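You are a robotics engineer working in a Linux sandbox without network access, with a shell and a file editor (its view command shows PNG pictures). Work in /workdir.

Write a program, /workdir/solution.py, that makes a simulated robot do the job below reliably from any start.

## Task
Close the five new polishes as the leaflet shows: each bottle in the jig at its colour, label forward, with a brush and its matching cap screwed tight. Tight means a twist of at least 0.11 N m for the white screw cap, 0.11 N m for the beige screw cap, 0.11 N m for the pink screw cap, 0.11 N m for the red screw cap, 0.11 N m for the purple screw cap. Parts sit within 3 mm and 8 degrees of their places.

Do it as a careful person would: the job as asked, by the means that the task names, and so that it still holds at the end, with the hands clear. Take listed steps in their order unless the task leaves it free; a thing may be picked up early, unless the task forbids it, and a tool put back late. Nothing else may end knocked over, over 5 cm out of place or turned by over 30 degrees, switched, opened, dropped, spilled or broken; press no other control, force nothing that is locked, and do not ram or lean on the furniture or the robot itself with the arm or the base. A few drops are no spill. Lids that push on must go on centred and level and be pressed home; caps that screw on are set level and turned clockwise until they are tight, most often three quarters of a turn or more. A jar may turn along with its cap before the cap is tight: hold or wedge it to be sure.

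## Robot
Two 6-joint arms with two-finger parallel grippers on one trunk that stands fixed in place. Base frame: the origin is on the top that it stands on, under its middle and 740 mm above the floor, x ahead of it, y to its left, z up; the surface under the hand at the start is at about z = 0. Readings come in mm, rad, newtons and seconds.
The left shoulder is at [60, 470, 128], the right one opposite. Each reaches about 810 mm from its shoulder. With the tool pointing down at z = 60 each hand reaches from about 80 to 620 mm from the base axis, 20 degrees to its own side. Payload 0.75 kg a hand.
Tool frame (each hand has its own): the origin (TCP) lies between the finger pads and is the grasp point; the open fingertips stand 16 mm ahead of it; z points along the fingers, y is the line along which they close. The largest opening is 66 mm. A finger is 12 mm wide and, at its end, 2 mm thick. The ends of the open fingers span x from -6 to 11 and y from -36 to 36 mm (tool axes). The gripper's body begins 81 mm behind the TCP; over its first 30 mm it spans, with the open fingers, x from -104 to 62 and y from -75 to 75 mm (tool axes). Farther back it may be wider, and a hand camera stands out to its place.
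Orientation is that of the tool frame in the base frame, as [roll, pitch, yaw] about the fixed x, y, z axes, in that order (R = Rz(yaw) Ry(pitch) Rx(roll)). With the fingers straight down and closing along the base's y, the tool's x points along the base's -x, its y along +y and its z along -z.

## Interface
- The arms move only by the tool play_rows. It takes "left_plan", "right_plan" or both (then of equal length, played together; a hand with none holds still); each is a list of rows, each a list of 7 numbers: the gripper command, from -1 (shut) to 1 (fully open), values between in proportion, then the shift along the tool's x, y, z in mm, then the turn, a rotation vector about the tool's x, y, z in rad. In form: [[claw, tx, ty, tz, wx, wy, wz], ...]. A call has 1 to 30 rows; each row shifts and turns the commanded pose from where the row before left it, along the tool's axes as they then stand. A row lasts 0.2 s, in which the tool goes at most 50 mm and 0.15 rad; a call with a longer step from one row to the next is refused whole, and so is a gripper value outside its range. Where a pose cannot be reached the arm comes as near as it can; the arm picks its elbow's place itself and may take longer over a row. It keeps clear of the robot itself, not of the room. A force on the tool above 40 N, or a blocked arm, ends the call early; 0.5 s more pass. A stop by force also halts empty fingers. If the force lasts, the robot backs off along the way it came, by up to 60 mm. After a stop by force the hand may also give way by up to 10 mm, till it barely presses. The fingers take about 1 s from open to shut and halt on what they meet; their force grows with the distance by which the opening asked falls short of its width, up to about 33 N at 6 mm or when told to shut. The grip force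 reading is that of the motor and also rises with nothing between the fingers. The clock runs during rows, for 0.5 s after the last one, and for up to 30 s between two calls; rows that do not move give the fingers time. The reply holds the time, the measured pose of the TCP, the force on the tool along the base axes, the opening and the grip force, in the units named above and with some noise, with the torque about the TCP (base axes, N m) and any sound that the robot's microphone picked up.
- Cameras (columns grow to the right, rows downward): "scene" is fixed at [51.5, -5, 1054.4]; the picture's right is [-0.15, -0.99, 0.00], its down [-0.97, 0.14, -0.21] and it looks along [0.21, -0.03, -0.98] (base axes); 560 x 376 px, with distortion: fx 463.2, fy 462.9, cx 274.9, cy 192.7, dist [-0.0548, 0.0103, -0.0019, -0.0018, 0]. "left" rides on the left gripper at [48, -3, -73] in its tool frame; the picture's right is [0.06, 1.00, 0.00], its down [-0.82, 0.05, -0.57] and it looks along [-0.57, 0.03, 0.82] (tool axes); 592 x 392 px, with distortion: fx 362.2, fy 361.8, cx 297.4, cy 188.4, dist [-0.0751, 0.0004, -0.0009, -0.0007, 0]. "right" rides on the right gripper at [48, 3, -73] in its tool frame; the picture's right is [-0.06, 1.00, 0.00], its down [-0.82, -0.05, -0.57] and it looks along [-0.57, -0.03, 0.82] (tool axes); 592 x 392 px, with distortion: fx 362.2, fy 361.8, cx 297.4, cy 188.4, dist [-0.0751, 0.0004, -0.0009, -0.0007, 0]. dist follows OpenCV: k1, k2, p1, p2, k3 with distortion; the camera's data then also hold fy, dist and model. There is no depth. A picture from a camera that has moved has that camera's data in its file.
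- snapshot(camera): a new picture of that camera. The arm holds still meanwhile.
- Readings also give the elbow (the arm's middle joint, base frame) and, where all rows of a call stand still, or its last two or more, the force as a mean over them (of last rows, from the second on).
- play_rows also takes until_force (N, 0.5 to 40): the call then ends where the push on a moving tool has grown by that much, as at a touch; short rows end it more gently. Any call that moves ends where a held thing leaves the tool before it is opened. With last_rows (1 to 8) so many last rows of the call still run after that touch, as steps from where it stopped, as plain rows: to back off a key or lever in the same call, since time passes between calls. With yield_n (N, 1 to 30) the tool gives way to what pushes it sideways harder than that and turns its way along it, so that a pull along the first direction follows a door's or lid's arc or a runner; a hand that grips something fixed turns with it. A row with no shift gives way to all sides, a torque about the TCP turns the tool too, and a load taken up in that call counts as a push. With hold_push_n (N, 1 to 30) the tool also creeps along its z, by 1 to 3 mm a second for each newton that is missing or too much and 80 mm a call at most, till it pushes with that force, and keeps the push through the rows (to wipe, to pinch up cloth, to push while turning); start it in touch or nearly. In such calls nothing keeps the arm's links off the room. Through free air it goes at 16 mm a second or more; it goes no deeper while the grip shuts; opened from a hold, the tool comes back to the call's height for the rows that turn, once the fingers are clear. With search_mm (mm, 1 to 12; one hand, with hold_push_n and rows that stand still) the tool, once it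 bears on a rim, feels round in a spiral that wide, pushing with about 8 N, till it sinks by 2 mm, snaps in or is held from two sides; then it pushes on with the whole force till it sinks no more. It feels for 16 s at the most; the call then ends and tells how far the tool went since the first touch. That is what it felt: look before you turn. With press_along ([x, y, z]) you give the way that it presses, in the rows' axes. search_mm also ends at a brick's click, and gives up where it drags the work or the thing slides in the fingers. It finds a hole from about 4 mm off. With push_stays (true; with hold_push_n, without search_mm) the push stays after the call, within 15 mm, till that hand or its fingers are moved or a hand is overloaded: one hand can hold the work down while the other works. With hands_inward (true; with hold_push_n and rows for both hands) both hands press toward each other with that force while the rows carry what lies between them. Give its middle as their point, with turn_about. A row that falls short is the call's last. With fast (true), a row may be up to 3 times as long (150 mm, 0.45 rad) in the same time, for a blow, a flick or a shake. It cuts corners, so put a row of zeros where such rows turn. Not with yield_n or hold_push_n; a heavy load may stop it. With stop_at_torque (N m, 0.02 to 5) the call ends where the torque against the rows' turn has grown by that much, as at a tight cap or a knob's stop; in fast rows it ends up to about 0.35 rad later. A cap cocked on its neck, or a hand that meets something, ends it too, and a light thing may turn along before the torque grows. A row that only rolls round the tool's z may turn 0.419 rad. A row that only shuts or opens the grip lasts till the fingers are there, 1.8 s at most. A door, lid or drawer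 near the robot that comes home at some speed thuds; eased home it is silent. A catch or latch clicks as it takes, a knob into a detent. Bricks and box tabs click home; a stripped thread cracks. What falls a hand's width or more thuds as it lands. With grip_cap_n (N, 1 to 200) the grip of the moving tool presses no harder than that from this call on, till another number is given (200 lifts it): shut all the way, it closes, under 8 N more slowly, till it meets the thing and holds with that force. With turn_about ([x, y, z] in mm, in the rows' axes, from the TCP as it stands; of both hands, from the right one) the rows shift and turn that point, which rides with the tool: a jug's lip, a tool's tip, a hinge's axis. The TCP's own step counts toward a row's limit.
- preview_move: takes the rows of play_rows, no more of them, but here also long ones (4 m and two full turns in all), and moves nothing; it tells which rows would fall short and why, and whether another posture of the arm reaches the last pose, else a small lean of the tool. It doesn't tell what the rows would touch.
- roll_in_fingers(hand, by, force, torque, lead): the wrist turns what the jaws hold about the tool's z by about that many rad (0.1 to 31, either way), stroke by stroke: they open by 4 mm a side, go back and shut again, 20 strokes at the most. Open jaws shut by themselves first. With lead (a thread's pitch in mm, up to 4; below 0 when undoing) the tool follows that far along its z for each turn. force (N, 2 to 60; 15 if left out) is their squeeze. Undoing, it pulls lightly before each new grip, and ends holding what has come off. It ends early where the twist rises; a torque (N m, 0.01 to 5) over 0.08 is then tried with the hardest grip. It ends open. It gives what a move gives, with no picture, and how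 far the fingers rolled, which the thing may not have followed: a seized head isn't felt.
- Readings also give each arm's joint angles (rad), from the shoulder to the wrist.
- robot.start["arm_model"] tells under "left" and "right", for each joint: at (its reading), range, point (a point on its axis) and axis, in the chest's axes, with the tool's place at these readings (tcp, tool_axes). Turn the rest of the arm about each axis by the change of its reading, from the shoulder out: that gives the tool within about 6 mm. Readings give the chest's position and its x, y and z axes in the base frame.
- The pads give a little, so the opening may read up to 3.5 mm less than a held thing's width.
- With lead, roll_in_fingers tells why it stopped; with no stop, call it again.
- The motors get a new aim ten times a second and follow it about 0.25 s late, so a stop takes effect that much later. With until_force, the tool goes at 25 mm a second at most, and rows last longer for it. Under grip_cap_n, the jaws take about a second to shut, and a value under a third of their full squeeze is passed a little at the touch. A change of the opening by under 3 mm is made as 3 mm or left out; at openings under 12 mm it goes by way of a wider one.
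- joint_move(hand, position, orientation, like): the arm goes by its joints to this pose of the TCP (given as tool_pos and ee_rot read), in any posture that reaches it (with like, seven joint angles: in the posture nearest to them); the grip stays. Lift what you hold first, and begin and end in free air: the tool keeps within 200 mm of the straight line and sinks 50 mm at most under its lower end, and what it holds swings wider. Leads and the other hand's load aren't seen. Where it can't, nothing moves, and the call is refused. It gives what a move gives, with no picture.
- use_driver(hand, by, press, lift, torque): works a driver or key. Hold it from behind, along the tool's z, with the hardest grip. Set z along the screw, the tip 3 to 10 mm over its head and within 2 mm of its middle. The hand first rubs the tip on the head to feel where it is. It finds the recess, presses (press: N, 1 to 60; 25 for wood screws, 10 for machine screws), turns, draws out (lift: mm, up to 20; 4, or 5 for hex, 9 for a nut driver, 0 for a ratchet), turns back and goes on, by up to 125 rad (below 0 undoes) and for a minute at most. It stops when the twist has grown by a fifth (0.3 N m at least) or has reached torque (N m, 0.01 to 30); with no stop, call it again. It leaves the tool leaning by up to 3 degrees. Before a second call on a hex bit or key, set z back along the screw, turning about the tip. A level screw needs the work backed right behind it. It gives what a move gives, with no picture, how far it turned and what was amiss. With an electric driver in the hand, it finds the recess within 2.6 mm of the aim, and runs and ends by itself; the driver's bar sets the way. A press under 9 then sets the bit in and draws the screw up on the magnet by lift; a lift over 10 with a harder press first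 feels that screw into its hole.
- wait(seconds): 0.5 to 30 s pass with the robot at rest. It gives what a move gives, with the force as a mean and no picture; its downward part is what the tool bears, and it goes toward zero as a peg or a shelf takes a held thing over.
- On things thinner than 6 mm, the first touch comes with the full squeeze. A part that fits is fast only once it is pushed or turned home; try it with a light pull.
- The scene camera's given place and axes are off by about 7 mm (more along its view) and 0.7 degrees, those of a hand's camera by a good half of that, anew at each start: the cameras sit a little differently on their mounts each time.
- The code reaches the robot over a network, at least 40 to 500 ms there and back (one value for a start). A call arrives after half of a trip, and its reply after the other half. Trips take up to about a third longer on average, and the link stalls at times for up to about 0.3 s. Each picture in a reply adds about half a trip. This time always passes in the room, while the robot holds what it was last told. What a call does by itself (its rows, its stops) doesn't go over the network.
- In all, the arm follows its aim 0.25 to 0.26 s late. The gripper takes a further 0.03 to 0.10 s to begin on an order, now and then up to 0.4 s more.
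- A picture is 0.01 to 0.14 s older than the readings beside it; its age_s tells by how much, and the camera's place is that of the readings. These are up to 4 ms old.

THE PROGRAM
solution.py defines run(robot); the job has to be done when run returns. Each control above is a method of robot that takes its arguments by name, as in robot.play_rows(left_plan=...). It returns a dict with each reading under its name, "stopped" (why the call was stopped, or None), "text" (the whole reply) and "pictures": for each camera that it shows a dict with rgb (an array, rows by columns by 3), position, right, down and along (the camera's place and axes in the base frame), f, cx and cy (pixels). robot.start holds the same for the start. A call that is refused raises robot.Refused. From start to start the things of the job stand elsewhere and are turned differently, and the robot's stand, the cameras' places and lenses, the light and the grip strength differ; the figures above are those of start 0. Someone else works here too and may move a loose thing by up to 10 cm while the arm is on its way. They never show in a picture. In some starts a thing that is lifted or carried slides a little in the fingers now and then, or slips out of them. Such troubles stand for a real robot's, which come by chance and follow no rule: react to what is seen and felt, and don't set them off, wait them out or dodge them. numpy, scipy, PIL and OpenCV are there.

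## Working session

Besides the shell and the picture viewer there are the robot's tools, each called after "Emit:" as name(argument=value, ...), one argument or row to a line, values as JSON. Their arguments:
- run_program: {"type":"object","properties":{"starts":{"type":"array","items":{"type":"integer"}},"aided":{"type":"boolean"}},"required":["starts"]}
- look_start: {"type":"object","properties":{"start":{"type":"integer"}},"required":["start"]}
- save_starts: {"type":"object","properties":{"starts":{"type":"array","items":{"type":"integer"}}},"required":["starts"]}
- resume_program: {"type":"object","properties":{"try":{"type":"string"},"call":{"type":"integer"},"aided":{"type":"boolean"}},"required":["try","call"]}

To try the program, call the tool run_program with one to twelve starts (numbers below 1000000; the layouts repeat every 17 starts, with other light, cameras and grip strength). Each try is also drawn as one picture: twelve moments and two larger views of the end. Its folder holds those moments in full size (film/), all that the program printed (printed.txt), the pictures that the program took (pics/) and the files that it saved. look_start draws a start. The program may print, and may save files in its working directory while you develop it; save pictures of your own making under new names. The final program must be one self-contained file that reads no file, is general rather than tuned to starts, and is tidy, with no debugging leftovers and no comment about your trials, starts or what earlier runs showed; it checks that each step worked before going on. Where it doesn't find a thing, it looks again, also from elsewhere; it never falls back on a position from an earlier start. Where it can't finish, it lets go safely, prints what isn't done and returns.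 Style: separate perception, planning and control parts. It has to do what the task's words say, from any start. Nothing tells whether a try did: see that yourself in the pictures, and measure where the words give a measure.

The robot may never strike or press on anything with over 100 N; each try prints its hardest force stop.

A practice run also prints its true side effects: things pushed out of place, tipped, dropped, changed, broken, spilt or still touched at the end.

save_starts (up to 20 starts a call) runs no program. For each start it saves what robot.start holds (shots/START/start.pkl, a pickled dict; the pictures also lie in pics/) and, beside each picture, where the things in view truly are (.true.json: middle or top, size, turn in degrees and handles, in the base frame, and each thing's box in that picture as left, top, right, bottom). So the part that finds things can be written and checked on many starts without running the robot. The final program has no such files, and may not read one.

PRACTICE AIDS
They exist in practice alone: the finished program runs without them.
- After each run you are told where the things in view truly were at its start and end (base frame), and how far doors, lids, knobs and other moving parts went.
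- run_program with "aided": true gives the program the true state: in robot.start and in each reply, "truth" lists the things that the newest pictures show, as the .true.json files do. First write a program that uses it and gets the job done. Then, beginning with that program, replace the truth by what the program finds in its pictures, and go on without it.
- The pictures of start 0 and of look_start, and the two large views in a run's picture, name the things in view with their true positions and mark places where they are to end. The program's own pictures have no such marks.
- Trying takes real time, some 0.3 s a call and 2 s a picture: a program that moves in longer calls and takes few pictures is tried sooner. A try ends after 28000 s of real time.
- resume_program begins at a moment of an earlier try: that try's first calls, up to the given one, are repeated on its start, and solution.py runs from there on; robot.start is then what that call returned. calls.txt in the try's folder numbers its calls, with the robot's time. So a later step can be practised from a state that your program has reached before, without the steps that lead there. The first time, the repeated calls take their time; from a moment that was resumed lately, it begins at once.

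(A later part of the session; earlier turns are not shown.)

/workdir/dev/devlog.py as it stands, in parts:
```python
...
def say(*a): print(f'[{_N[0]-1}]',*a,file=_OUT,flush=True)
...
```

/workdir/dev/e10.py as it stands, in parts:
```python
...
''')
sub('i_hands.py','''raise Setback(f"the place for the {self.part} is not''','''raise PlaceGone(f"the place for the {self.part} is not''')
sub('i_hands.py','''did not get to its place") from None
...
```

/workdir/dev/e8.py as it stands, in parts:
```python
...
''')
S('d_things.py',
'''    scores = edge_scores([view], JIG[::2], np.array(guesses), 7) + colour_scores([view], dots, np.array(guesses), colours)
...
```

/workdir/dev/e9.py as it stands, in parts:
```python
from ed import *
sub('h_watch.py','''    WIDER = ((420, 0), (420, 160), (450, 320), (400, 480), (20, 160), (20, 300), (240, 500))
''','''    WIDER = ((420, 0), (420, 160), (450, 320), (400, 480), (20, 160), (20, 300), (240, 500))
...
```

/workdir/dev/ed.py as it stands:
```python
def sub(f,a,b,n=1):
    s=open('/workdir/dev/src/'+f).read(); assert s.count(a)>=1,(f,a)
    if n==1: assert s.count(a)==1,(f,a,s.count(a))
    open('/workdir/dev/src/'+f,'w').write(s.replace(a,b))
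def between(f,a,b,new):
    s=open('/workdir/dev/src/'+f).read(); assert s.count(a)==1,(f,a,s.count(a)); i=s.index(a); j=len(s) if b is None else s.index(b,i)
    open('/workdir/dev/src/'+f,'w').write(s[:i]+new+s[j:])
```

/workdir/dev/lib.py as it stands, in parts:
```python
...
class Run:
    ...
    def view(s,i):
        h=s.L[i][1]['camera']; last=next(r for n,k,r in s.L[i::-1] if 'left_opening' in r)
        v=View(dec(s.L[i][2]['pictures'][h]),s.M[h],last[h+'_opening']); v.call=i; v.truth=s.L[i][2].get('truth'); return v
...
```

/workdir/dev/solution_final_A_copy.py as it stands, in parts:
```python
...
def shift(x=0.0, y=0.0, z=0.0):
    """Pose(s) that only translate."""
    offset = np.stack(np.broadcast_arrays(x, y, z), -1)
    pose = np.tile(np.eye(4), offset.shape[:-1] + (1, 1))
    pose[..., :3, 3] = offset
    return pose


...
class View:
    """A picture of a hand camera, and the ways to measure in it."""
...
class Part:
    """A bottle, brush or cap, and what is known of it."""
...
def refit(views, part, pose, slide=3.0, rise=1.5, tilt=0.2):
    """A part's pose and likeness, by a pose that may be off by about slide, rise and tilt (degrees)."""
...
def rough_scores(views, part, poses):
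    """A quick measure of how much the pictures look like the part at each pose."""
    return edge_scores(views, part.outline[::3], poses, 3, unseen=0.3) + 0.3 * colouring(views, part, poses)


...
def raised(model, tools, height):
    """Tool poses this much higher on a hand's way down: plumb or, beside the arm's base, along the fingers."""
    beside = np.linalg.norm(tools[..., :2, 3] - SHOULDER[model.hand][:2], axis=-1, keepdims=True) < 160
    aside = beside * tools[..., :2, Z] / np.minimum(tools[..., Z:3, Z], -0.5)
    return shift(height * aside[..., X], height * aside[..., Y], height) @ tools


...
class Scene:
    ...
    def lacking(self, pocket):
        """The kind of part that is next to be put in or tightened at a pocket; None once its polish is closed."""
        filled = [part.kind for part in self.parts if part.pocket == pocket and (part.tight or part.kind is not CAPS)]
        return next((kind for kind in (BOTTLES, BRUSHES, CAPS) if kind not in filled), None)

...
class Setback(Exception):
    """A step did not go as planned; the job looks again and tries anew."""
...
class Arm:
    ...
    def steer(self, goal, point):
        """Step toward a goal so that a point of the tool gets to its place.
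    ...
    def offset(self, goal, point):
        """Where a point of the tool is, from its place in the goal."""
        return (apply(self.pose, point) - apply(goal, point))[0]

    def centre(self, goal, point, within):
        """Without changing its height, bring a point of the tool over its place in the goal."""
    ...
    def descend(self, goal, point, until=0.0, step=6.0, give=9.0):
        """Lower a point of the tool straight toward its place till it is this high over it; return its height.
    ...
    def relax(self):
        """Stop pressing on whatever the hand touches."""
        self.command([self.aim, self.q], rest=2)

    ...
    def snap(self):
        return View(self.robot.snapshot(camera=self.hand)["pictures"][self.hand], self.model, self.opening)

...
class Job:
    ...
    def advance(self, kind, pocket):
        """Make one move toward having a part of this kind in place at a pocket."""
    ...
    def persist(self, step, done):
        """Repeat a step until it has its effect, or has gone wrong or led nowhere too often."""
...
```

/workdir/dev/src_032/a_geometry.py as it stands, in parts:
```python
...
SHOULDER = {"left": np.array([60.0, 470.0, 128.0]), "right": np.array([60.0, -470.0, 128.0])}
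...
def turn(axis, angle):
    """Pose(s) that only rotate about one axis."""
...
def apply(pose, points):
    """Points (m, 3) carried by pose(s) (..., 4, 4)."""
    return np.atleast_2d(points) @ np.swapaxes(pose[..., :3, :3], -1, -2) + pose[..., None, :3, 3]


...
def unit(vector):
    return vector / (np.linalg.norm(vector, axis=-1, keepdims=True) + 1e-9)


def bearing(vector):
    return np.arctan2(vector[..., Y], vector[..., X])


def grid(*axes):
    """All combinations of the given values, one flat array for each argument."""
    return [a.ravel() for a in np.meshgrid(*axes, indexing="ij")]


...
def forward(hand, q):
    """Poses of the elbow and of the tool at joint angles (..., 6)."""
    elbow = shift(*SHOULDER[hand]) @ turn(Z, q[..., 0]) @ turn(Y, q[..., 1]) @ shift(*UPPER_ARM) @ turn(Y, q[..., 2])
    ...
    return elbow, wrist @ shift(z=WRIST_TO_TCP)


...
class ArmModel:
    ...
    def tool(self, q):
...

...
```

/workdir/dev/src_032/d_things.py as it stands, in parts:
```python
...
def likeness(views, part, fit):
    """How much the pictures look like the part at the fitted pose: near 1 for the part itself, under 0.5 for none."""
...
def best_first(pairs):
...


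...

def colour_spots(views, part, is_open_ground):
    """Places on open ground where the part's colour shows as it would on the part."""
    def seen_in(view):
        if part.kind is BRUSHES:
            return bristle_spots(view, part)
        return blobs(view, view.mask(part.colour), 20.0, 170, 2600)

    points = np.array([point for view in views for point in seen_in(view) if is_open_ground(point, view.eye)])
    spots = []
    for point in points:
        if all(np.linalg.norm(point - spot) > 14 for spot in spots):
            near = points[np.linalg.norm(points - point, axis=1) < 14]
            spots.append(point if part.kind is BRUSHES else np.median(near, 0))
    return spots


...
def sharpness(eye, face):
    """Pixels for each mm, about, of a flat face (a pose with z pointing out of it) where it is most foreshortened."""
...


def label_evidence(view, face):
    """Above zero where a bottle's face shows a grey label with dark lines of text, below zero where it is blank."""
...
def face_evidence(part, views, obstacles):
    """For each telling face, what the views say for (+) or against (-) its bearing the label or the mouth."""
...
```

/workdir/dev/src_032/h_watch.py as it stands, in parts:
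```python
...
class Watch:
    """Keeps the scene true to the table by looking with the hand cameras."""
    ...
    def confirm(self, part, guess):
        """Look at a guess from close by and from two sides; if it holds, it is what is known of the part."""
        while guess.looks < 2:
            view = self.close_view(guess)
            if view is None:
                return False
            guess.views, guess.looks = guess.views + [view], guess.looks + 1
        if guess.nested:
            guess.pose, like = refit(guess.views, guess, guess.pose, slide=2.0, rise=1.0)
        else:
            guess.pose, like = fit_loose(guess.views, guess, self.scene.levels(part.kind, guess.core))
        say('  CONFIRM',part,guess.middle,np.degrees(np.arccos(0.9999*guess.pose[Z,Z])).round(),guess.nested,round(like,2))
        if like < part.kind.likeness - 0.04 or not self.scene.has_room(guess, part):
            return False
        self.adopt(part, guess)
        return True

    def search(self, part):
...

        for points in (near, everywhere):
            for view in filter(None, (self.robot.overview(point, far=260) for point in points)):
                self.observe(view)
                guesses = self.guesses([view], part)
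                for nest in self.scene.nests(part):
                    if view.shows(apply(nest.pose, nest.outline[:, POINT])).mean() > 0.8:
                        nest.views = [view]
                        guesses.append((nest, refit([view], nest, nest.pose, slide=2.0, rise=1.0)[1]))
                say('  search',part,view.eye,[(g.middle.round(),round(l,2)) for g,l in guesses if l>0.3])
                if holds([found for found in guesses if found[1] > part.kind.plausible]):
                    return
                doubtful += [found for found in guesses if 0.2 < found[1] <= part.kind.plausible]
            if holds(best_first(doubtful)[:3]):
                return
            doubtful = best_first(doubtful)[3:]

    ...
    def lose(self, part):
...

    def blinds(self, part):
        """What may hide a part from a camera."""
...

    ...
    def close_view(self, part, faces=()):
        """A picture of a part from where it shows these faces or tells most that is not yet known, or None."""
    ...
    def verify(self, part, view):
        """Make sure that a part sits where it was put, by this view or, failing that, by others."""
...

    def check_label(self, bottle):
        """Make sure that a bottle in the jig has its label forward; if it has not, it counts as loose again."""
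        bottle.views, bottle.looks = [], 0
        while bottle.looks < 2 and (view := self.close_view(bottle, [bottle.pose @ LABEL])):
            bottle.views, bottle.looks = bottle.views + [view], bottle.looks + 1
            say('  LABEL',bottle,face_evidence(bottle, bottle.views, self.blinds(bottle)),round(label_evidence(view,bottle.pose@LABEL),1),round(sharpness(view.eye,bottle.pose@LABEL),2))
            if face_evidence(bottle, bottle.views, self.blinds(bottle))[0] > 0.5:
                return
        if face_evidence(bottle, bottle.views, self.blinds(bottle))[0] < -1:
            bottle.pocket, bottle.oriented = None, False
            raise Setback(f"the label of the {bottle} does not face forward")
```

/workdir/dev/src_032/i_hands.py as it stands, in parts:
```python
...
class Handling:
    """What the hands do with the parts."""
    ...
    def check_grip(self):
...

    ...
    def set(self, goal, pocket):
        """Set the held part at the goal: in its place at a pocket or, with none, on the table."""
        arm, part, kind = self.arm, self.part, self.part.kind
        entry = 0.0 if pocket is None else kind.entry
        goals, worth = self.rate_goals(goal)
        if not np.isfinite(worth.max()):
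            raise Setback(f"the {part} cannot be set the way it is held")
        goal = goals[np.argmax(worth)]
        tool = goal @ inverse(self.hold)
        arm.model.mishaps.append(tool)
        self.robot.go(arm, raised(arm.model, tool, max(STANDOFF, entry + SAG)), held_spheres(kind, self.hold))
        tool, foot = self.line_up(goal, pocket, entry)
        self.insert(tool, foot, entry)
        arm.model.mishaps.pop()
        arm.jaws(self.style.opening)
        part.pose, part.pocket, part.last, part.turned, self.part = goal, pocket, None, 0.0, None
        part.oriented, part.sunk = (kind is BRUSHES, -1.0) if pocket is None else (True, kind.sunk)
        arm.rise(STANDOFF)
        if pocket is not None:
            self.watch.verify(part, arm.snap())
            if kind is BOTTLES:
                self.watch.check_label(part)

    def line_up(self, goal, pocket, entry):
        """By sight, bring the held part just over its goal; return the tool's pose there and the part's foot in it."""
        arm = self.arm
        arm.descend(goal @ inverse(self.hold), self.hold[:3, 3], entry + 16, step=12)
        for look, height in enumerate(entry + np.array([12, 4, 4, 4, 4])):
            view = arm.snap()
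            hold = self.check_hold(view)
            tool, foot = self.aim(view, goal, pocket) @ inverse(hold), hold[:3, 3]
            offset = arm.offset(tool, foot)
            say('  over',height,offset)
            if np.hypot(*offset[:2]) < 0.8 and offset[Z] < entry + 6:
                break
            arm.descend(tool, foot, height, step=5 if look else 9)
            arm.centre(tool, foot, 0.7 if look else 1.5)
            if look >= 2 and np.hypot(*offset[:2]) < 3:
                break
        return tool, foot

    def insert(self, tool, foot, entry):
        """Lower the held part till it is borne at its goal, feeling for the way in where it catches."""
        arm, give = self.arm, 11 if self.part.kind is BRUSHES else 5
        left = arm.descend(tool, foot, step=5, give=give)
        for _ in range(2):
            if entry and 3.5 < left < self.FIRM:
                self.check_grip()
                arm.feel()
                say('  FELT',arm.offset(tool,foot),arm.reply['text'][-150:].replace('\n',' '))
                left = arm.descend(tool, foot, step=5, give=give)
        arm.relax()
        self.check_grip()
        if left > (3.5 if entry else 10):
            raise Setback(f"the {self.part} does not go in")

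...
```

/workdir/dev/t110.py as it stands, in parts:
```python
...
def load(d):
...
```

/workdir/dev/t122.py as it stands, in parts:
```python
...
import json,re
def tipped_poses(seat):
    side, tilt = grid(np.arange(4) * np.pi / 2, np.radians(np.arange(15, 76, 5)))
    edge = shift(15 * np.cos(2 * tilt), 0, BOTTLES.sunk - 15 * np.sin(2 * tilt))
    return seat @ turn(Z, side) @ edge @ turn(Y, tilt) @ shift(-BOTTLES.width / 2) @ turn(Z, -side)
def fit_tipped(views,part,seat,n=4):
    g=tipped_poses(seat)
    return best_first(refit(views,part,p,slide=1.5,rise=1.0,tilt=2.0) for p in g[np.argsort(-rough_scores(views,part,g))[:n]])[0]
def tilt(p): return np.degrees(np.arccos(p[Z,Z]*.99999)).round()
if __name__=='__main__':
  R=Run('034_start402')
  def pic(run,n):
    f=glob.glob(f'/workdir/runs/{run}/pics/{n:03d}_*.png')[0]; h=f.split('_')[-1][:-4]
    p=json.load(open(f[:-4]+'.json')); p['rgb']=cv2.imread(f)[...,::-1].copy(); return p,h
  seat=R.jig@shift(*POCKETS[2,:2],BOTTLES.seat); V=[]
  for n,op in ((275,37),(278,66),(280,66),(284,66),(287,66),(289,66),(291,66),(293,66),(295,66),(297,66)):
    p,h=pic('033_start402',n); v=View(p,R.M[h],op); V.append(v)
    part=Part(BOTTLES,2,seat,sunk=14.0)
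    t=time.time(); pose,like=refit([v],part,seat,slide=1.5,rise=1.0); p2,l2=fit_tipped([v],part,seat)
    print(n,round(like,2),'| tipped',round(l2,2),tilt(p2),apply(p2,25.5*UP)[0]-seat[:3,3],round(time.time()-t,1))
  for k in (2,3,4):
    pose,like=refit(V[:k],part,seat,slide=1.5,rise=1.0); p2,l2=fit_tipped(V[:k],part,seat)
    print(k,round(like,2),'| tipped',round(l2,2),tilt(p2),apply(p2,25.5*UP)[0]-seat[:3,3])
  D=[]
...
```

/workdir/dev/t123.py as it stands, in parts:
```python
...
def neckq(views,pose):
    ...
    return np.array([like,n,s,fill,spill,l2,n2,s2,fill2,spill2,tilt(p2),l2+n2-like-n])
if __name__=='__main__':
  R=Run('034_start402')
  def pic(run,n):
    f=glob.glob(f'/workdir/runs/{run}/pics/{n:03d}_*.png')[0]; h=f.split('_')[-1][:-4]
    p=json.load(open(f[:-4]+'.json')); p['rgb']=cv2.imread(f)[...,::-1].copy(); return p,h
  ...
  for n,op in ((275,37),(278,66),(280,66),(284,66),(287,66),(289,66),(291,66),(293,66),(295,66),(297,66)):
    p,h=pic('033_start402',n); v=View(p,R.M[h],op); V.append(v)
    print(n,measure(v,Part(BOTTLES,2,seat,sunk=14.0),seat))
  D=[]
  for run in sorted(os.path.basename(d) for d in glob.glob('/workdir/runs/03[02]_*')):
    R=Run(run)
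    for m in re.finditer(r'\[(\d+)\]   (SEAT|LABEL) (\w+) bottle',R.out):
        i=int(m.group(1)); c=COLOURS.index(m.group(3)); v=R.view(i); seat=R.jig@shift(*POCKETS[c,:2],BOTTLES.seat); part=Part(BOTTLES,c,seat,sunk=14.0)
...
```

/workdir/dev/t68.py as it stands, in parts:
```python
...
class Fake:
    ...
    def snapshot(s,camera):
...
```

View /workdir/dev/a.png

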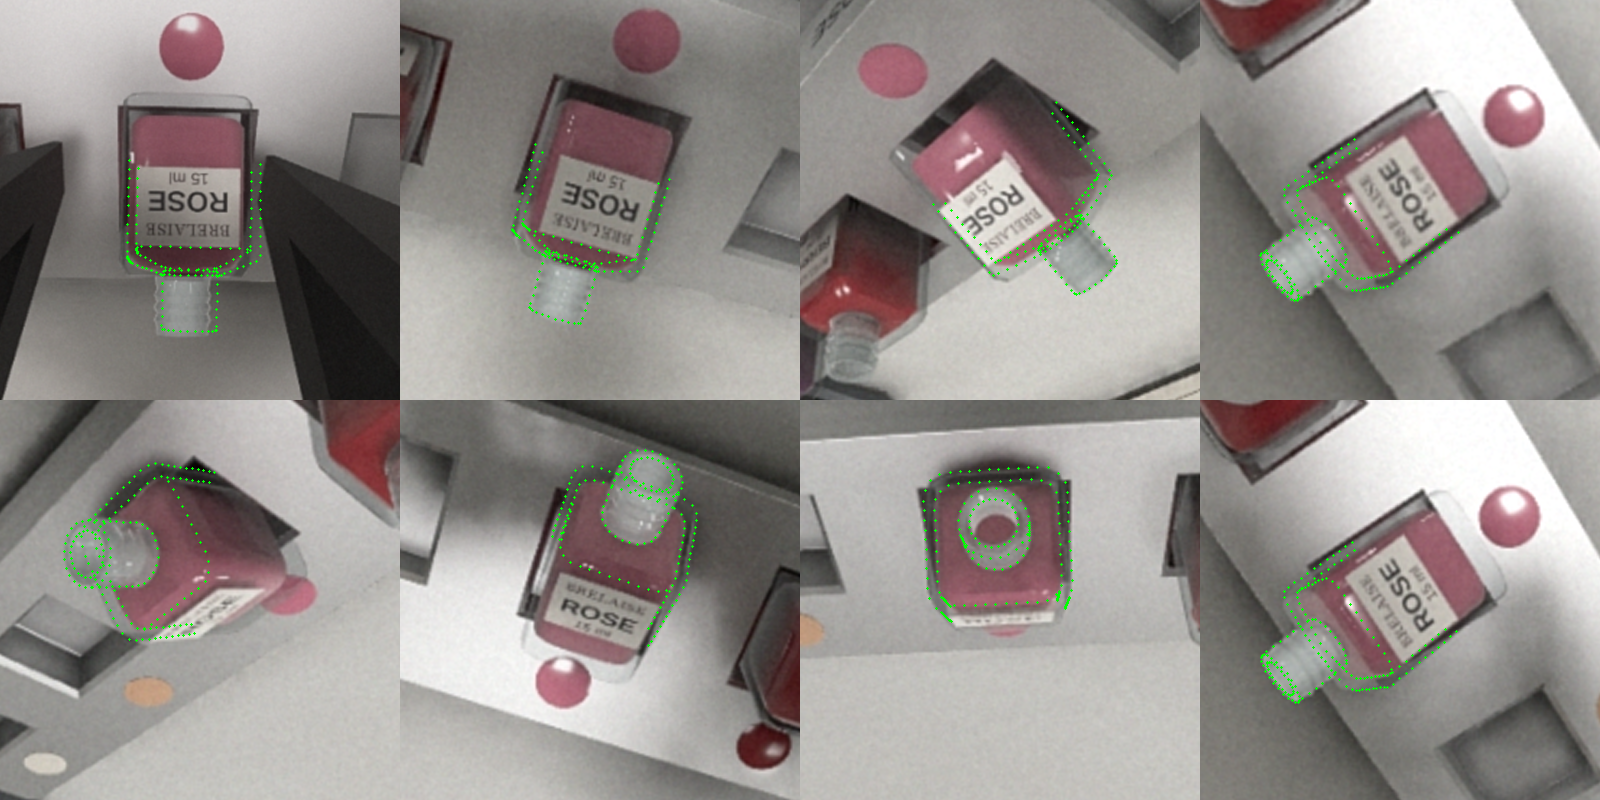

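```bash
cd /workdir/dev; cat > t125.py <<'E'
from t123 import *
def measure(V,c,seat,sunk=1.0):
    part=Part(BOTTLES,c,seat,sunk=14.0); whole=Part(BOTTLES,c,seat,sunk=sunk)
    pose,like=refit(V,part,seat,slide=1.5,rise=1.0)
    g=tipped_poses(seat); fits=[refit(V,whole,p,slide=1.5,rise=1.0,tilt=2.0) for p in g[np.argsort(-rough_scores(V,whole,g))[:6]]]
    fits=[(p,l,*neckq(V,p)) for p,l in fits]; p2,l2,n2,s2=max(fits,key=lambda f:f[1]+f[2])
    n,s=neckq(V,pose)
    return np.array([like,n,l2,n2,tilt(p2),l2-like,l2+n2-like-n])
def pic(run,n):
    f=glob.glob(f'/workdir/runs/{run}/pics/{n:03d}_*.png')[0]; h=f.split('_')[-1][:-4]
    p=json.load(open(f[:-4]+'.json')); p['rgb']=cv2.imread(f)[...,::-1].copy(); return p,h
if __name__=='__main__':
  R=Run('034_start402')
  seat=R.jig@shift(*POCKETS[2,:2],BOTTLES.seat); V=[]
  for n,op in ((275,37),(278,66),(280,66),(284,66),(287,66),(289,66),(291,66),(293,66),(295,66),(297,66)):
    p,h=pic('033_start402',n); v=View(p,R.M[h],op); V.append(v)
    print(n,measure([v],2,seat),measure(V[-2:],2,seat))
  D=[]
  for run in sorted(os.path.basename(d) for d in glob.glob('/workdir/runs/03[02]_*')):
    R=Run(run); prev=None
    for m in re.finditer(r'\[(\d+)\]   (SEAT|LABEL) (\w+) bottle',R.out):
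        i=int(m.group(1)); c=COLOURS.index(m.group(3)); v=R.view(i); seat=R.jig@shift(*POCKETS[c,:2],BOTTLES.seat)
        D.append((measure([v] if m.group(2)=='SEAT' else [prev,v],c,seat),m.group(2),run,i,c)); prev=v
  for k in ('SEAT','LABEL'):
    d=sorted([x for x in D if x[1]==k],key=lambda x:-x[0][-1]); print(k,len(d)); print(np.percentile([x[0] for x in d],[0,5,50,95,100],axis=0))
    for x in d[:5]: print('  ',x[0],x[2:])
E
time python t125.py
```

```text
275 [ 0.57  0.36  0.69  0.72 57.    0.12  0.48] [ 0.57  0.36  0.69  0.72 57.    0.12  0.48]
278 [ 0.65  0.47  0.74  0.35 55.    0.1  -0.02] [ 0.62  0.39  0.67  0.5  51.    0.05  0.16]
280 [ 0.6   0.56  0.74  0.83 68.    0.13  0.4 ] [ 0.62  0.51  0.75  0.59 58.    0.12  0.21]
284 [ 0.75  0.66  0.74  0.82 76.   -0.    0.15] [ 0.66  0.57  0.76  0.7  58.    0.09  0.23]
287 [ 0.44  0.13  0.75  0.57 59.    0.32  0.75] [ 0.59  0.37  0.77  0.61 59.    0.18  0.42]
289 [ 0.64  0.49  0.69  0.73 60.    0.05  0.29] [ 0.54  0.31  0.76  0.55 59.    0.23  0.47]
291 [ 0.53  0.15  0.93  0.76 59.    0.4   1.01] [ 0.58  0.31  0.84  0.65 59.    0.26  0.6 ]
293 [ 0.74  0.65  0.71  0.82 76.   -0.04  0.13] [ 0.59  0.38  0.82  0.71 59.    0.24  0.57]
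295 [ 0.57  0.55  0.71  0.76 68.    0.14  0.34] [ 0.64  0.58  0.67  0.76 70.    0.03  0.21]
297 [ 0.64  0.56  0.74  0.82 68.    0.1   0.37] [ 0.61  0.52  0.73  0.77 57.    0.12  0.37]
SEAT 120
[[ 0.66  0.48  0.38  0.   11.   -0.44 -0.88]
 [ 0.75  0.58  0.49  0.17 14.   -0.38 -0.81]
 [ 0.88  0.7   0.6   0.34 55.   -0.27 -0.61]
 [ 0.93  0.77  0.73  0.64 77.   -0.13 -0.2 ]
 [ 0.98  0.79  0.8   0.73 78.    0.01 -0.02]]
   [ 0.81  0.61  0.76  0.64 54.   -0.05 -0.02] ('032_start233', 235, 0)
   [ 0.67  0.54  0.61  0.51 23.   -0.07 -0.09] ('030_start205', 114, 4)
   [ 0.89  0.74  0.8   0.73 57.   -0.09 -0.1 ] ('030_start212', 129, 4)
   [ 0.83  0.64  0.67  0.7  60.   -0.16 -0.1 ] ('032_start235', 235, 1)
   [ 0.75  0.58  0.67  0.52 76.   -0.08 -0.14] ('032_start247', 112, 0)
LABEL 121
[[ 0.69  0.49  0.42  0.01 14.   -0.41 -0.97]
 [ 0.73  0.55  0.47  0.09 17.   -0.34 -0.85]
 [ 0.83  0.66  0.58  0.31 58.   -0.24 -0.59]
 [ 0.9   0.74  0.68  0.51 77.   -0.18 -0.39]
 [ 0.92  0.77  0.71  0.62 81.   -0.13 -0.2 ]]
   [ 0.83  0.68  0.68  0.62 54.   -0.14 -0.2 ] ('030_start212', 132, 4)
   [ 0.72  0.56  0.48  0.55 72.   -0.24 -0.25] ('032_start220', 171, 4)
   [ 0.78  0.61  0.56  0.51 58.   -0.23 -0.32] ('032_start235', 238, 1)
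   [ 0.75  0.62  0.55  0.49 54.   -0.2  -0.33] ('030_start210', 114, 4)
   [ 0.73  0.55  0.52  0.37 65.   -0.2  -0.38] ('030_start208', 300, 0)
real	2m4.696s
user	2m2.878s
sys	0m2.592s
```

```bash
cd /workdir/dev; cat ed.py; sed -n 1,25p src/a_geometry.py; sed -n 138,156p src/b_shapes.py; cat final.py
```

```text
def sub(f,a,b,n=1):
    s=open('/workdir/dev/src/'+f).read(); assert s.count(a)>=1,(f,a)
    if n==1: assert s.count(a)==1,(f,a,s.count(a))
    open('/workdir/dev/src/'+f,'w').write(s.replace(a,b))
def between(f,a,b,new):
    s=open('/workdir/dev/src/'+f).read(); assert s.count(a)==1,(f,a,s.count(a)); i=s.index(a); j=len(s) if b is None else s.index(b,i)
    open('/workdir/dev/src/'+f,'w').write(s[:i]+new+s[j:])
"""Close five nail polishes: bottles into the jig, brushes into the bottles, caps on and tight.

Lengths are in mm, angles in rad unless a name or a docstring says degrees. A pose is a 4 x 4 matrix.
"""
import contextlib
import functools
import itertools
from dataclasses import dataclass, field

import cv2
import numpy as np
from scipy.optimize import least_squares, lsq_linear
from scipy.spatial.transform import Rotation

# ======================================================================================================================
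# Geometry and kinematics
# ======================================================================================================================

X, Y, Z = range(3)
UP = np.array([0.0, 0.0, 1.0])
HANDS = ("left", "right")
SHOULDER = {"left": np.array([60.0, 470.0, 128.0]), "right": np.array([60.0, -470.0, 128.0])}
UPPER_ARM, FOREARM, WRIST_TO_TCP = np.array([59.55, 0.0, 300.0]), 300.0, 199.8
JOINT_RANGE = np.array([[-2.6, 2.6], [-1.6, 1.2], [0.3, 3.0], [-2.2, 2.2], [0.3, 2.17], [-3.0, 3.0]])



BOTTLES = Kind("bottle", BOTTLE, core(9, (8, 19, 30)), likeness=0.6, square=True,
               sections=((14, 0, 37), (6.3, 37, 51)), rests=((0, 25.5), (90, 14)), steady=2,
               pinches=((27, 7), (29, 5)), end_pinches=((12, 5),), leans=tuple(range(-50, 51, 10)),
               seat=10.0, entry=14.0, sunk=14.0)
BRUSHES = Kind("brush", BRUSH, core(0.5, (3, 6.5, 10)), likeness=0.7, square=False,
               sections=((2, 0, 40.5), (5.7, 40.5, 51)), rests=((84, 4.4), (0, 25.5)), steady=1,
               pinches=((47, 4), (48, 3), (45.5, 1)), end_pinches=(), leans=tuple(range(-95, 96, 5)),
               seat=20.5, entry=40.5, sunk=40.5)
CAPS = Kind("cap", CAP, core(7, (5, 16, 27)), likeness=0.7, square=False,
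            sections=((10.9, 0, 32),), rests=((0, 16), (90, 10.9), (72, 12)), steady=2,
            pinches=((21, 5), (21, 3)), end_pinches=((6, 4), (26, 4)), leans=tuple(range(-140, 141, 5)),
            seat=55.0, entry=16.5, sunk=-1.0)
STEM = core(0.3, range(16, 50, 4))
STEM_WIDTH, STEM_PINCHES = 3.4, ((28, 3.0), (22, 2.4), (16, 1.8), (10, 1.3), (5, 0.8))
BRISTLES_ON_STEM = np.outer([1.5, 3, 4.5, 8, 9.5, 11, 14, 15.5, 17, 18.5], UP), np.repeat([BLACK, PALE], [6, 4])
BRUSH_TOP = np.vstack([circle(radius, BRUSHES.height, 12) for radius in (1, 2.3, 3.6)])
THREAD_PITCH, THREAD_LENGTH = 3.0, 6.0
import glob,re,sys,ast
src=''.join(open(f).read() for f in sorted(glob.glob('/workdir/dev/src/[a-z]_*.py')))
out=''.join(l for l in src.splitlines(True) if not l.strip().startswith('say(') and not l.rstrip().endswith('#D'))
tree=ast.parse(out); assert 'say(' not in out
path=sys.argv[1] if len(sys.argv)>1 else '/workdir/solution.py'
open(path,'w').write(out); print(len(out.splitlines()),'lines; longest',max(map(len,out.splitlines())))
words=re.findall(r'\w+',out)
from collections import Counter
C=Counter(words)
for n in ast.walk(tree):
    if isinstance(n,(ast.FunctionDef,ast.ClassDef)) and C[n.name]<2 and not n.name.startswith('__'): print('unused def',n.name)
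    if isinstance(n,ast.Name) and isinstance(n.ctx,ast.Store) and C[n.id]<2: print('unused name',n.id,n.lineno)
    if isinstance(n,ast.Attribute) and isinstance(n.ctx,ast.Store) and C[n.attr]<2: print('unused attr',n.attr,n.lineno)
    if isinstance(n,ast.alias) and C[n.asname or n.name]<2: print('unused import',n.name)
    if isinstance(n,ast.FunctionDef):
        loads={m.id for m in ast.walk(n) if isinstance(m,ast.Name) and isinstance(m.ctx,ast.Load)}
        for v in {m.id for m in ast.walk(n) if isinstance(m,ast.Name) and isinstance(m.ctx,ast.Store)}|{a.arg for a in n.args.args}:
            if v not in loads and v not in('_','self'): print('unused local',n.name,v)
print([ (i+1,len(l)) for i,l in enumerate(out.splitlines()) if len(l)>125])
```

```bash
cd /workdir/dev; python - <<'E'
from ed import *
sub('a_geometry.py','from dataclasses import dataclass, field','from dataclasses import dataclass, field, replace')
sub('d_things.py','''def colour_spots(views, part, is_open_ground):''','''def tipped_poses(seat):
    """Poses of a bottle that has tipped out of its seat and lies wedged between two rims of the pocket."""
    side, tilt = grid(np.arange(4) * np.pi / 2, np.radians(np.arange(15, 76, 5)))
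    lowest_edge = shift((POCKET_HALF - 1) * np.cos(2 * tilt), 0, BOTTLES.sunk - (POCKET_HALF - 1) * np.sin(2 * tilt))
    return seat @ turn(Z, side) @ lowest_edge @ turn(Y, tilt) @ shift(-BOTTLES.width / 2) @ turn(Z, -side)


def fit_nested(part):
    """A part that is thought to stand in a hole, as its views show it, and its likeness. A bottle may have tipped."""
    def fitted(guess, pose, tilt):
        pose, like = refit(part.views, guess, pose, slide=2.0, rise=1.0, tilt=tilt)
        return replace(guess, pose=pose), like

    fits = [fitted(part, part.pose, 0.2)]
    if part.kind is BOTTLES:
        tipped, poses = replace(part, sunk=1.0), tipped_poses(part.pose)
        fits += [fitted(tipped, pose, 2.0) for pose in poses[np.argsort(-rough_scores(part.views, tipped, poses))[:6]]]
    say('     nested',part,[(np.degrees(np.arccos(0.9999*g.pose[Z,Z])).round(),round(l,2)) for g,l in fits])
    return best_first(fits)[0]


def colour_spots(views, part, is_open_ground):''')
sub('h_watch.py','''            guess.pose, like = refit(guess.views, guess, guess.pose, slide=2.0, rise=1.0)
''','''            guess, like = fit_nested(guess)
''')
sub('h_watch.py','''guesses.append((nest, refit([view], nest, nest.pose, slide=2.0, rise=1.0)[1]))''','''guesses.append((nest, fit_nested(nest)[1]))''')
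between('h_watch.py','    def check_label(self, bottle):',None,'''    def check_bottle(self, bottle, view):
        """Make sure that the bottle which a view shows in the jig stands upright, with its label forward."""
        bottle.views, bottle.looks, label = [], 0, 0.0
        while bottle.looks < 2 and label <= 0.5 and (front := self.close_view(bottle, [bottle.pose @ LABEL])):
            bottle.views, bottle.looks = bottle.views + [front], bottle.looks + 1
            label = face_evidence(bottle, bottle.views, self.blinds(bottle))[0]
            say('  LABEL',bottle,face_evidence(bottle, bottle.views, self.blinds(bottle)),round(label_evidence(front,bottle.pose@LABEL),1),round(sharpness(front.eye,bottle.pose@LABEL),2))
        if fit_nested(replace(bottle, views=bottle.views + [view]))[0].sunk < bottle.sunk:
            self.lose(bottle)
            raise Setback(f"the {bottle} has tipped in its pocket")
        if label < -1:
            bottle.pocket, bottle.oriented = None, False
            raise Setback(f"the label of the {bottle} does not face forward")
''')
sub('i_hands.py','''            self.watch.verify(part, arm.snap())
            if kind is BOTTLES:
                self.watch.check_label(part)
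''','''            view = arm.snap()
            self.watch.verify(part, view)
            if kind is BOTTLES:
                self.watch.check_bottle(part, view)
''')
sub('i_hands.py','''        arm.relax()
        self.check_grip()
        if left > (3.5 if entry else 10):
''','''        pivoted = entry and self.part.kind is BOTTLES and np.hypot(*arm.offset(tool, foot)[:2]) > 3
        arm.relax()
        self.check_grip()
        if pivoted or left > (3.5 if entry else 10):
''')
E
cat > exp10.py <<'E'


import os as _os
_START=int(_os.getcwd().split('start')[-1])
if _START>=400000:
    _rng=np.random.default_rng(_START); _DONE={}
    _ins0=Handling.insert
    def _ins(H,tool,foot,entry):
        arm=H.arm
        if entry and H.part.kind is BOTTLES and H.part not in _DONE:
            _DONE[H.part]=1
            if (len(_DONE)+_START)%2:
                d=unit(tool[:3,X]*[1,1,0])*_rng.choice([-1,1])*_rng.uniform(2.5,4.5); say('PROVOKE catch',H.part,d)
                arm.centre(shift(*d)@tool,foot,0.7)
                arm.descend(shift(*d)@tool,foot,step=5,give=5)
                arm.steer(raised(arm.model,shift(*-d)@tool,arm.offset(tool,foot)[Z]-8),foot)
                say('   provoked',arm.offset(tool,foot),arm.push,[(t['centre'],t['tilt']) for t in arm.robot.snapshot(camera=arm.hand).get('truth',[]) if str(H.part) in t['name']])
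                try: return _ins0(H,tool,foot,entry)
                finally: say('   inserted',arm.offset(tool,foot),[(t['centre'],t['tilt']) for t in arm.robot.snapshot(camera=arm.hand).get('truth',[]) if str(H.part) in t['name']])
            a=bearing(H.scene.jig[:3,X])+_rng.integers(4)*np.pi/2+_rng.normal()*0.25; d=np.array([np.cos(a),np.sin(a),0])*_rng.uniform(4,11); say('PROVOKE tip',H.part,d)
            arm.centre(shift(*d)@tool,foot,0.7)
            arm.descend(shift(*d)@tool,foot,entry+0.5,step=5,give=5); return
        return _ins0(H,tool,foot,entry)
    Handling.insert=_ins
    _ver0=Watch.verify
    def _ver(W,part,view):
        say('   TRUE',[(t['centre'],t['yaw'],t['tilt']) for t in _TRUTH.get('last',[]) if str(part) in t['name']])
        return _ver0(W,part,view)
    Watch.verify=_ver
    _adv0=Job.persist
    def _work(J):
        scene=J.scene
        J.persist(J.watch.map_scene, lambda: scene.mapped)
        far_first = np.argsort(-np.linalg.norm(apply(scene.jig, POCKETS) - SHOULDER['left'], axis=1)).tolist()
        for pocket in 2 * far_first:
            J.persist(lambda: J.advance(BOTTLES, pocket), lambda: scene.lacking(pocket) is not BOTTLES)
    Job.work=_work
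E
sh build.sh; cat exp10.py >> ../solution.py; python -c "print([s%17 for s in range(400000,400008)])"
```

```text
2347 ../solution.py
[7, 8, 9, 10, 11, 12, 13, 14]
```

Emit:
run_program(
  starts=[400000,400001,400002,400003,400004,400005],
  aided=true,
)

```text
start 400000: the program ran to its end; ended at 734 s after 461 calls; force stops 0; side effects: none; picture: runs/037_start400000/film.png
truly, at the start (base frame, mm): capping jig middle [250.0, 100.0, 12.0], turned -90.0 degrees; square white bottle middle [224.0, 368.0, 34.0], turned -90.0 degrees; square beige bottle middle [296.0, 306.0, 34.0], turned -90.0 degrees; square pink bottle middle [248.0, 425.0, 34.0], turned 169.0 degrees; square red bottle middle [296.0, 368.0, 34.0], turned -90.0 degrees; square purple bottle middle [241.0, 317.0, 34.0], turned 115.0 degrees; white screw cap middle [150.0, -199.0, 11.0], turned 173.0 degrees; beige screw cap middle [150.0, -49.0, 11.0], turned -162.0 degrees; pink screw cap middle [92.0, -268.0, 11.0], turned -154.0 degrees; red screw cap middle [49.0, -63.0, 11.0], turned -130.0 degrees; purple screw cap middle [259.0, -114.0, 19.0], turned 169.0 degrees; cap board middle [260.0, -168.0, 27.0], turned -90.0 degrees; polish batch leaflet middle [519.0, 88.0, 133.0], turned -92.0 degrees; bottle board middle [260.0, 368.0, 4.0], turned -90.0 degrees
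truly, at the end (base frame, mm): capping jig middle [323.0, 110.0, 12.0], turned -90.0 degrees; square white bottle middle [330.0, 218.0, 36.0], turned -91.0 degrees; square beige bottle middle [330.0, 165.0, 36.0], turned -91.0 degrees; square pink bottle middle [330.0, 110.0, 36.0], turned -90.0 degrees; square red bottle middle [330.0, 56.0, 36.0], turned -91.0 degrees; polish brush middle [303.0, -205.0, 38.0], turned -90.0 degrees; square purple bottle middle [328.0, 2.0, 36.0], turned -91.0 degrees; polish brush middle [303.0, -242.0, 38.0], turned -90.0 degrees; white screw cap middle [150.0, -199.0, 11.0], turned 173.0 degrees; beige screw cap middle [150.0, -49.0, 11.0], turned -162.0 degrees; pink screw cap middle [92.0, -268.0, 11.0], turned -154.0 degrees; red screw cap middle [49.0, -63.0, 11.0], turned -130.0 degrees; purple screw cap middle [259.0, -114.0, 19.0], turned 169.0 degrees; bottle board middle [260.0, 368.0, 4.0], turned -90.0 degrees; cap board middle [260.0, -168.0, 27.0], turned -90.0 degrees; swatch display leaflet middle [359.0, -790.0, 153.0], turned -90.0 degrees
setback: the place for the purple bottle is not where it was
setback: the purple bottle had to be put down
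setback: the red bottle has tipped in its pocket
setback: the red bottle did not get to its place
setback: the beige bottle has tipped in its pocket
setback: the beige bottle did not get to its place
white polish: not done, it has no brush
beige polish: not done, it has no brush
pink polish: not done, it has no brush
red polish: not done, it has no brush
purple polish: not done, it has no brush

start 400001: the program ran to its end; ended at 746 s after 432 calls; force stops 0; side effects: none; picture: runs/037_start400001/film.png
truly, at the start (base frame, mm): capping jig middle [250.0, 50.0, 12.0], turned -90.0 degrees; square white bottle middle [224.0, 318.0, 34.0], turned -90.0 degrees; polish brush middle [303.0, -144.0, 38.0], turned -90.0 degrees; square beige bottle middle [307.0, 253.0, 34.0], turned -38.0 degrees; polish brush middle [303.0, -181.0, 38.0], turned -90.0 degrees; square pink bottle middle [224.0, 380.0, 34.0], turned -90.0 degrees; polish brush middle [303.0, -218.0, 38.0], turned -90.0 degrees; square red bottle middle [298.0, 343.0, 34.0], turned 71.0 degrees; polish brush middle [303.0, -255.0, 38.0], turned -90.0 degrees; square purple bottle middle [224.0, 256.0, 34.0], turned -90.0 degrees; polish brush middle [303.0, -292.0, 38.0], turned -90.0 degrees; white screw cap middle [208.0, -258.0, 24.0], turned -90.0 degrees; beige screw cap middle [52.0, -88.0, 11.0], turned -92.0 degrees; pink screw cap middle [227.0, -374.0, 11.0], turned 132.0 degrees; red screw cap middle [126.0, -171.0, 11.0], turned -151.0 degrees; purple screw cap middle [266.0, -205.0, 19.0], turned 115.0 degrees
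truly, at the end (base frame, mm): capping jig middle [250.0, 50.0, 12.0], turned -90.0 degrees; square white bottle middle [256.0, 158.0, 36.0], turned -90.0 degrees; polish brush middle [303.0, -144.0, 38.0], turned -90.0 degrees; square beige bottle middle [256.0, 104.0, 36.0], turned -90.0 degrees; polish brush middle [303.0, -181.0, 38.0], turned -90.0 degrees; square pink bottle middle [255.0, 50.0, 36.0], turned -90.0 degrees; polish brush middle [303.0, -218.0, 38.0], turned -90.0 degrees; square red bottle middle [256.0, -4.0, 36.0], turned -90.0 degrees; polish brush middle [303.0, -255.0, 38.0], turned -90.0 degrees; square purple bottle middle [256.0, -58.0, 36.0], turned -90.0 degrees; polish brush middle [303.0, -292.0, 38.0], turned -90.0 degrees; white screw cap middle [208.0, -258.0, 24.0], turned -90.0 degrees; beige screw cap middle [52.0, -88.0, 11.0], turned -92.0 degrees; pink screw cap middle [227.0, -374.0, 11.0], turned 132.0 degrees; red screw cap middle [126.0, -171.0, 11.0], turned -151.0 degrees; purple screw cap middle [266.0, -205.0, 19.0], turned 115.0 degrees
setback: the purple bottle has tipped in its pocket
setback: the purple bottle did not get to its place
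setback: the pink bottle has tipped in its pocket
setback: the pink bottle did not get to its place
setback: the white bottle has tipped in its pocket
setback: the white bottle did not get to its place
white polish: not done, it has no brush
beige polish: not done, it has no brush
pink polish: not done, it has no brush
red polish: not done, it has no brush
purple polish: not done, it has no brush

start 400002: the program ran to its end; ended at 878 s after 441 calls; force stops 0; side effects: none; picture: runs/037_start400002/film.png
truly, at the start (base frame, mm): capping jig middle [324.0, -8.0, 12.0], turned 116.0 degrees; square white bottle middle [274.0, 268.0, 34.0], turned -90.0 degrees; polish brush middle [353.0, -194.0, 38.0], turned -90.0 degrees; square beige bottle middle [346.0, 206.0, 34.0], turned -90.0 degrees; polish brush middle [353.0, -231.0, 38.0], turned -90.0 degrees; square pink bottle middle [274.0, 330.0, 34.0], turned -90.0 degrees; polish brush middle [353.0, -268.0, 38.0], turned -90.0 degrees; square red bottle middle [343.0, 286.0, 34.0], turned -141.0 degrees; polish brush middle [353.0, -305.0, 38.0], turned -90.0 degrees; square purple bottle middle [274.0, 206.0, 34.0], turned -90.0 degrees; polish brush middle [353.0, -342.0, 38.0], turned -90.0 degrees; white screw cap middle [180.0, -401.0, 11.0], turned -141.0 degrees; beige screw cap middle [130.0, -178.0, 11.0], turned -83.0 degrees; pink screw cap middle [314.0, -422.0, 11.0], turned 93.0 degrees; red screw cap middle [211.0, -246.0, 15.0], turned 148.0 degrees; purple screw cap middle [267.0, -287.0, 19.0], turned 15.0 degrees
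truly, at the end (base frame, mm): capping jig middle [324.0, -8.0, 12.0], turned 116.0 degrees; square white bottle middle [366.0, -108.0, 36.0], turned 116.0 degrees; polish brush middle [353.0, -194.0, 38.0], turned -90.0 degrees; square beige bottle middle [343.0, -59.0, 36.0], turned 116.0 degrees; polish brush middle [353.0, -231.0, 38.0], turned -90.0 degrees; square pink bottle middle [320.0, -11.0, 36.0], turned 115.0 degrees; polish brush middle [353.0, -268.0, 38.0], turned -90.0 degrees; square red bottle middle [296.0, 38.0, 36.0], turned 115.0 degrees; square purple bottle middle [273.0, 86.0, 36.0], turned 116.0 degrees; white screw cap middle [180.0, -401.0, 11.0], turned -141.0 degrees; beige screw cap middle [130.0, -178.0, 11.0], turned -83.0 degrees; pink screw cap middle [314.0, -422.0, 11.0], turned 93.0 degrees; red screw cap middle [211.0, -246.0, 15.0], turned 148.0 degrees; purple screw cap middle [267.0, -287.0, 19.0], turned 15.0 degrees; cap board middle [310.0, -268.0, 27.0], turned -90.0 degrees; bottle board middle [310.0, 268.0, 4.0], turned -90.0 degrees
setback: the beige bottle has tipped in its pocket
setback: the beige bottle did not get to its place
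setback: the red bottle has tipped in its pocket
setback: the red bottle did not get to its place
white polish: not done, it has no brush
beige polish: not done, it has no brush
pink polish: not done, it has no brush
red polish: not done, it has no brush
purple polish: not done, it has no brush

start 400003: the program ran to its end; ended at 749 s after 434 calls; force stops 0; side effects: none; picture: runs/037_start400003/film.png
truly, at the start (base frame, mm): capping jig middle [250.0, 50.0, 12.0], turned -90.0 degrees; square white bottle middle [240.0, 303.0, 34.0], turned -145.0 degrees; polish brush middle [306.0, -152.0, 38.0], turned -88.0 degrees; square beige bottle middle [289.0, 258.0, 34.0], turned -89.0 degrees; polish brush middle [307.0, -189.0, 38.0], turned -88.0 degrees; square pink bottle middle [215.0, 380.0, 34.0], turned -89.0 degrees; polish brush middle [308.0, -226.0, 38.0], turned -88.0 degrees; square red bottle middle [266.0, 361.0, 34.0], turned -72.0 degrees; polish brush middle [309.0, -263.0, 38.0], turned -88.0 degrees; square purple bottle middle [217.0, 256.0, 34.0], turned -89.0 degrees; polish brush middle [310.0, -300.0, 38.0], turned -88.0 degrees; white screw cap middle [213.0, -326.0, 19.0], turned -152.0 degrees; beige screw cap middle [242.0, -152.0, 24.0], turned -88.0 degrees; pink screw cap middle [157.0, -246.0, 11.0], turned 142.0 degrees; red screw cap middle [136.0, -77.0, 11.0], turned 99.0 degrees; purple screw cap middle [266.0, -214.0, 19.0], turned 9.0 degrees
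truly, at the end (base frame, mm): capping jig middle [250.0, 50.0, 12.0], turned -90.0 degrees; square white bottle middle [256.0, 158.0, 36.0], turned -89.0 degrees; square beige bottle middle [257.0, 104.0, 36.0], turned -90.0 degrees; polish brush middle [307.0, -189.0, 38.0], turned -88.0 degrees; square pink bottle middle [257.0, 50.0, 36.0], turned -90.0 degrees; polish brush middle [308.0, -226.0, 38.0], turned -88.0 degrees; square red bottle middle [256.0, -3.0, 36.0], turned -90.0 degrees; polish brush middle [309.0, -263.0, 38.0], turned -88.0 degrees; square purple bottle middle [256.0, -58.0, 36.0], turned -88.0 degrees; polish brush middle [310.0, -300.0, 38.0], turned -88.0 degrees; white screw cap middle [213.0, -326.0, 19.0], turned -152.0 degrees; beige screw cap middle [242.0, -152.0, 24.0], turned -88.0 degrees; pink screw cap middle [157.0, -246.0, 11.0], turned 142.0 degrees; red screw cap middle [136.0, -77.0, 11.0], turned 99.0 degrees; purple screw cap middle [266.0, -214.0, 19.0], turned 9.0 degrees; bottle board middle [252.0, 319.0, 4.0], turned -89.0 degrees
setback: the purple bottle has tipped in its pocket
setback: the purple bottle did not get to its place
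setback: the pink bottle has tipped in its pocket
setback: the pink bottle did not get to its place
setback: the white bottle has tipped in its pocket
setback: the white bottle did not get to its place
white polish: not done, it has no brush
beige polish: not done, it has no brush
pink polish: not done, it has no brush
red polish: not done, it has no brush
purple polish: not done, it has no brush

start 400004: the program ran to its end; ended at 658 s after 394 calls; force stops 0; side effects: none; picture: runs/037_start400004/film.png
truly, at the start (base frame, mm): capping jig middle [300.0, -50.0, 12.0], turned -90.0 degrees; square white bottle middle [274.0, 218.0, 34.0], turned -90.0 degrees; polish brush middle [353.0, -238.0, 38.0], turned -89.0 degrees; square beige bottle middle [323.0, 156.0, 34.0], turned -120.0 degrees; polish brush middle [353.0, -275.0, 38.0], turned -89.0 degrees; square pink bottle middle [274.0, 280.0, 34.0], turned -90.0 degrees; polish brush middle [354.0, -312.0, 38.0], turned -89.0 degrees; square red bottle middle [326.0, 235.0, 34.0], turned 139.0 degrees; polish brush middle [355.0, -349.0, 38.0], turned -89.0 degrees; square purple bottle middle [274.0, 156.0, 34.0], turned -90.0 degrees; polish brush middle [355.0, -386.0, 38.0], turned -89.0 degrees; white screw cap middle [285.0, -385.0, 19.0], turned 152.0 degrees; beige screw cap middle [161.0, -175.0, 11.0], turned 134.0 degrees; pink screw cap middle [163.0, -388.0, 11.0], turned 1.0 degrees; red screw cap middle [264.0, -247.0, 19.0], turned -20.0 degrees; purple screw cap middle [306.0, -301.0, 19.0], turned -27.0 degrees
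truly, at the end (base frame, mm): capping jig middle [300.0, -50.0, 12.0], turned -90.0 degrees; square white bottle middle [306.0, 58.0, 36.0], turned -89.0 degrees; polish brush middle [353.0, -238.0, 38.0], turned -89.0 degrees; square beige bottle middle [307.0, 4.0, 36.0], turned -90.0 degrees; polish brush middle [353.0, -275.0, 38.0], turned -89.0 degrees; square pink bottle middle [306.0, -49.0, 36.0], turned -90.0 degrees; polish brush middle [354.0, -312.0, 38.0], turned -89.0 degrees; square red bottle middle [306.0, -104.0, 36.0], turned -90.0 degrees; polish brush middle [355.0, -349.0, 38.0], turned -89.0 degrees; square purple bottle middle [307.0, -157.0, 36.0], turned -90.0 degrees; polish brush middle [355.0, -386.0, 38.0], turned -89.0 degrees; white screw cap middle [285.0, -385.0, 19.0], turned 152.0 degrees; beige screw cap middle [161.0, -175.0, 11.0], turned 134.0 degrees; pink screw cap middle [163.0, -388.0, 11.0], turned 1.0 degrees; red screw cap middle [264.0, -247.0, 19.0], turned -20.0 degrees; purple screw cap middle [306.0, -301.0, 19.0], turned -27.0 degrees
setback: the red bottle has tipped in its pocket
setback: the red bottle did not get to its place
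setback: the beige bottle has tipped in its pocket
setback: the beige bottle did not get to its place
white polish: not done, it has no brush
beige polish: not done, it has no brush
pink polish: not done, it has no brush
red polish: not done, it has no brush
purple polish: not done, it has no brush

start 400005: the program ran to its end; ended at 1117 s after 598 calls; force stops 0; side effects: none; picture: runs/037_start400005/film.png
truly, at the start (base frame, mm): capping jig middle [277.0, 39.0, 12.0], turned 19.0 degrees; square white bottle middle [284.0, 304.0, 34.0], turned 82.0 degrees; polish brush middle [353.0, -144.0, 38.0], turned -90.0 degrees; square beige bottle middle [346.0, 265.0, 34.0], turned -84.0 degrees; polish brush middle [353.0, -181.0, 38.0], turned -90.0 degrees; square pink bottle middle [287.0, 381.0, 34.0], turned -114.0 degrees; polish brush middle [353.0, -218.0, 38.0], turned -90.0 degrees; square red bottle middle [340.0, 327.0, 34.0], turned -84.0 degrees; polish brush middle [353.0, -255.0, 38.0], turned -90.0 degrees; square purple bottle middle [275.0, 257.0, 34.0], turned -84.0 degrees; polish brush middle [353.0, -292.0, 38.0], turned -90.0 degrees; white screw cap middle [236.0, -239.0, 19.0], turned -134.0 degrees; beige screw cap middle [196.0, -67.0, 11.0], turned 139.0 degrees; pink screw cap middle [150.0, -324.0, 11.0], turned -8.0 degrees; red screw cap middle [193.0, -151.0, 11.0], turned 168.0 degrees; purple screw cap middle [319.0, -213.0, 19.0], turned 49.0 degrees
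truly, at the end (base frame, mm): capping jig middle [277.0, 39.0, 12.0], turned 19.0 degrees; square white bottle middle [173.0, 10.0, 36.0], turned 18.0 degrees; polish brush middle [353.0, -144.0, 38.0], turned -90.0 degrees; square beige bottle middle [220.0, 30.0, 50.0], turned 19.0 degrees; polish brush middle [353.0, -181.0, 38.0], turned -90.0 degrees; square pink bottle middle [275.0, 45.0, 36.0], turned 19.0 degrees; polish brush middle [353.0, -218.0, 38.0], turned -90.0 degrees; square red bottle middle [326.0, 63.0, 36.0], turned 20.0 degrees; square purple bottle middle [377.0, 80.0, 36.0], turned 19.0 degrees; white screw cap middle [236.0, -239.0, 19.0], turned -134.0 degrees; beige screw cap middle [196.0, -67.0, 11.0], turned 139.0 degrees; pink screw cap middle [150.0, -324.0, 11.0], turned -8.0 degrees; red screw cap middle [193.0, -151.0, 11.0], turned 168.0 degrees; purple screw cap middle [319.0, -213.0, 19.0], turned 49.0 degrees; bottle board middle [304.0, 323.0, 4.0], turned -84.0 degrees; cap board middle [310.0, -218.0, 27.0], turned -90.0 degrees
setback: the purple bottle has tipped in its pocket
setback: the purple bottle did not get to its place
setback: the purple bottle was not found
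setback: the pink bottle has tipped in its pocket
setback: the pink bottle did not get to its place
white polish: not done, it has no brush
beige polish: not done, it has no brush
pink polish: not done, it has no brush
red polish: not done, it has no brush
purple polish: not done, it has no brush
```

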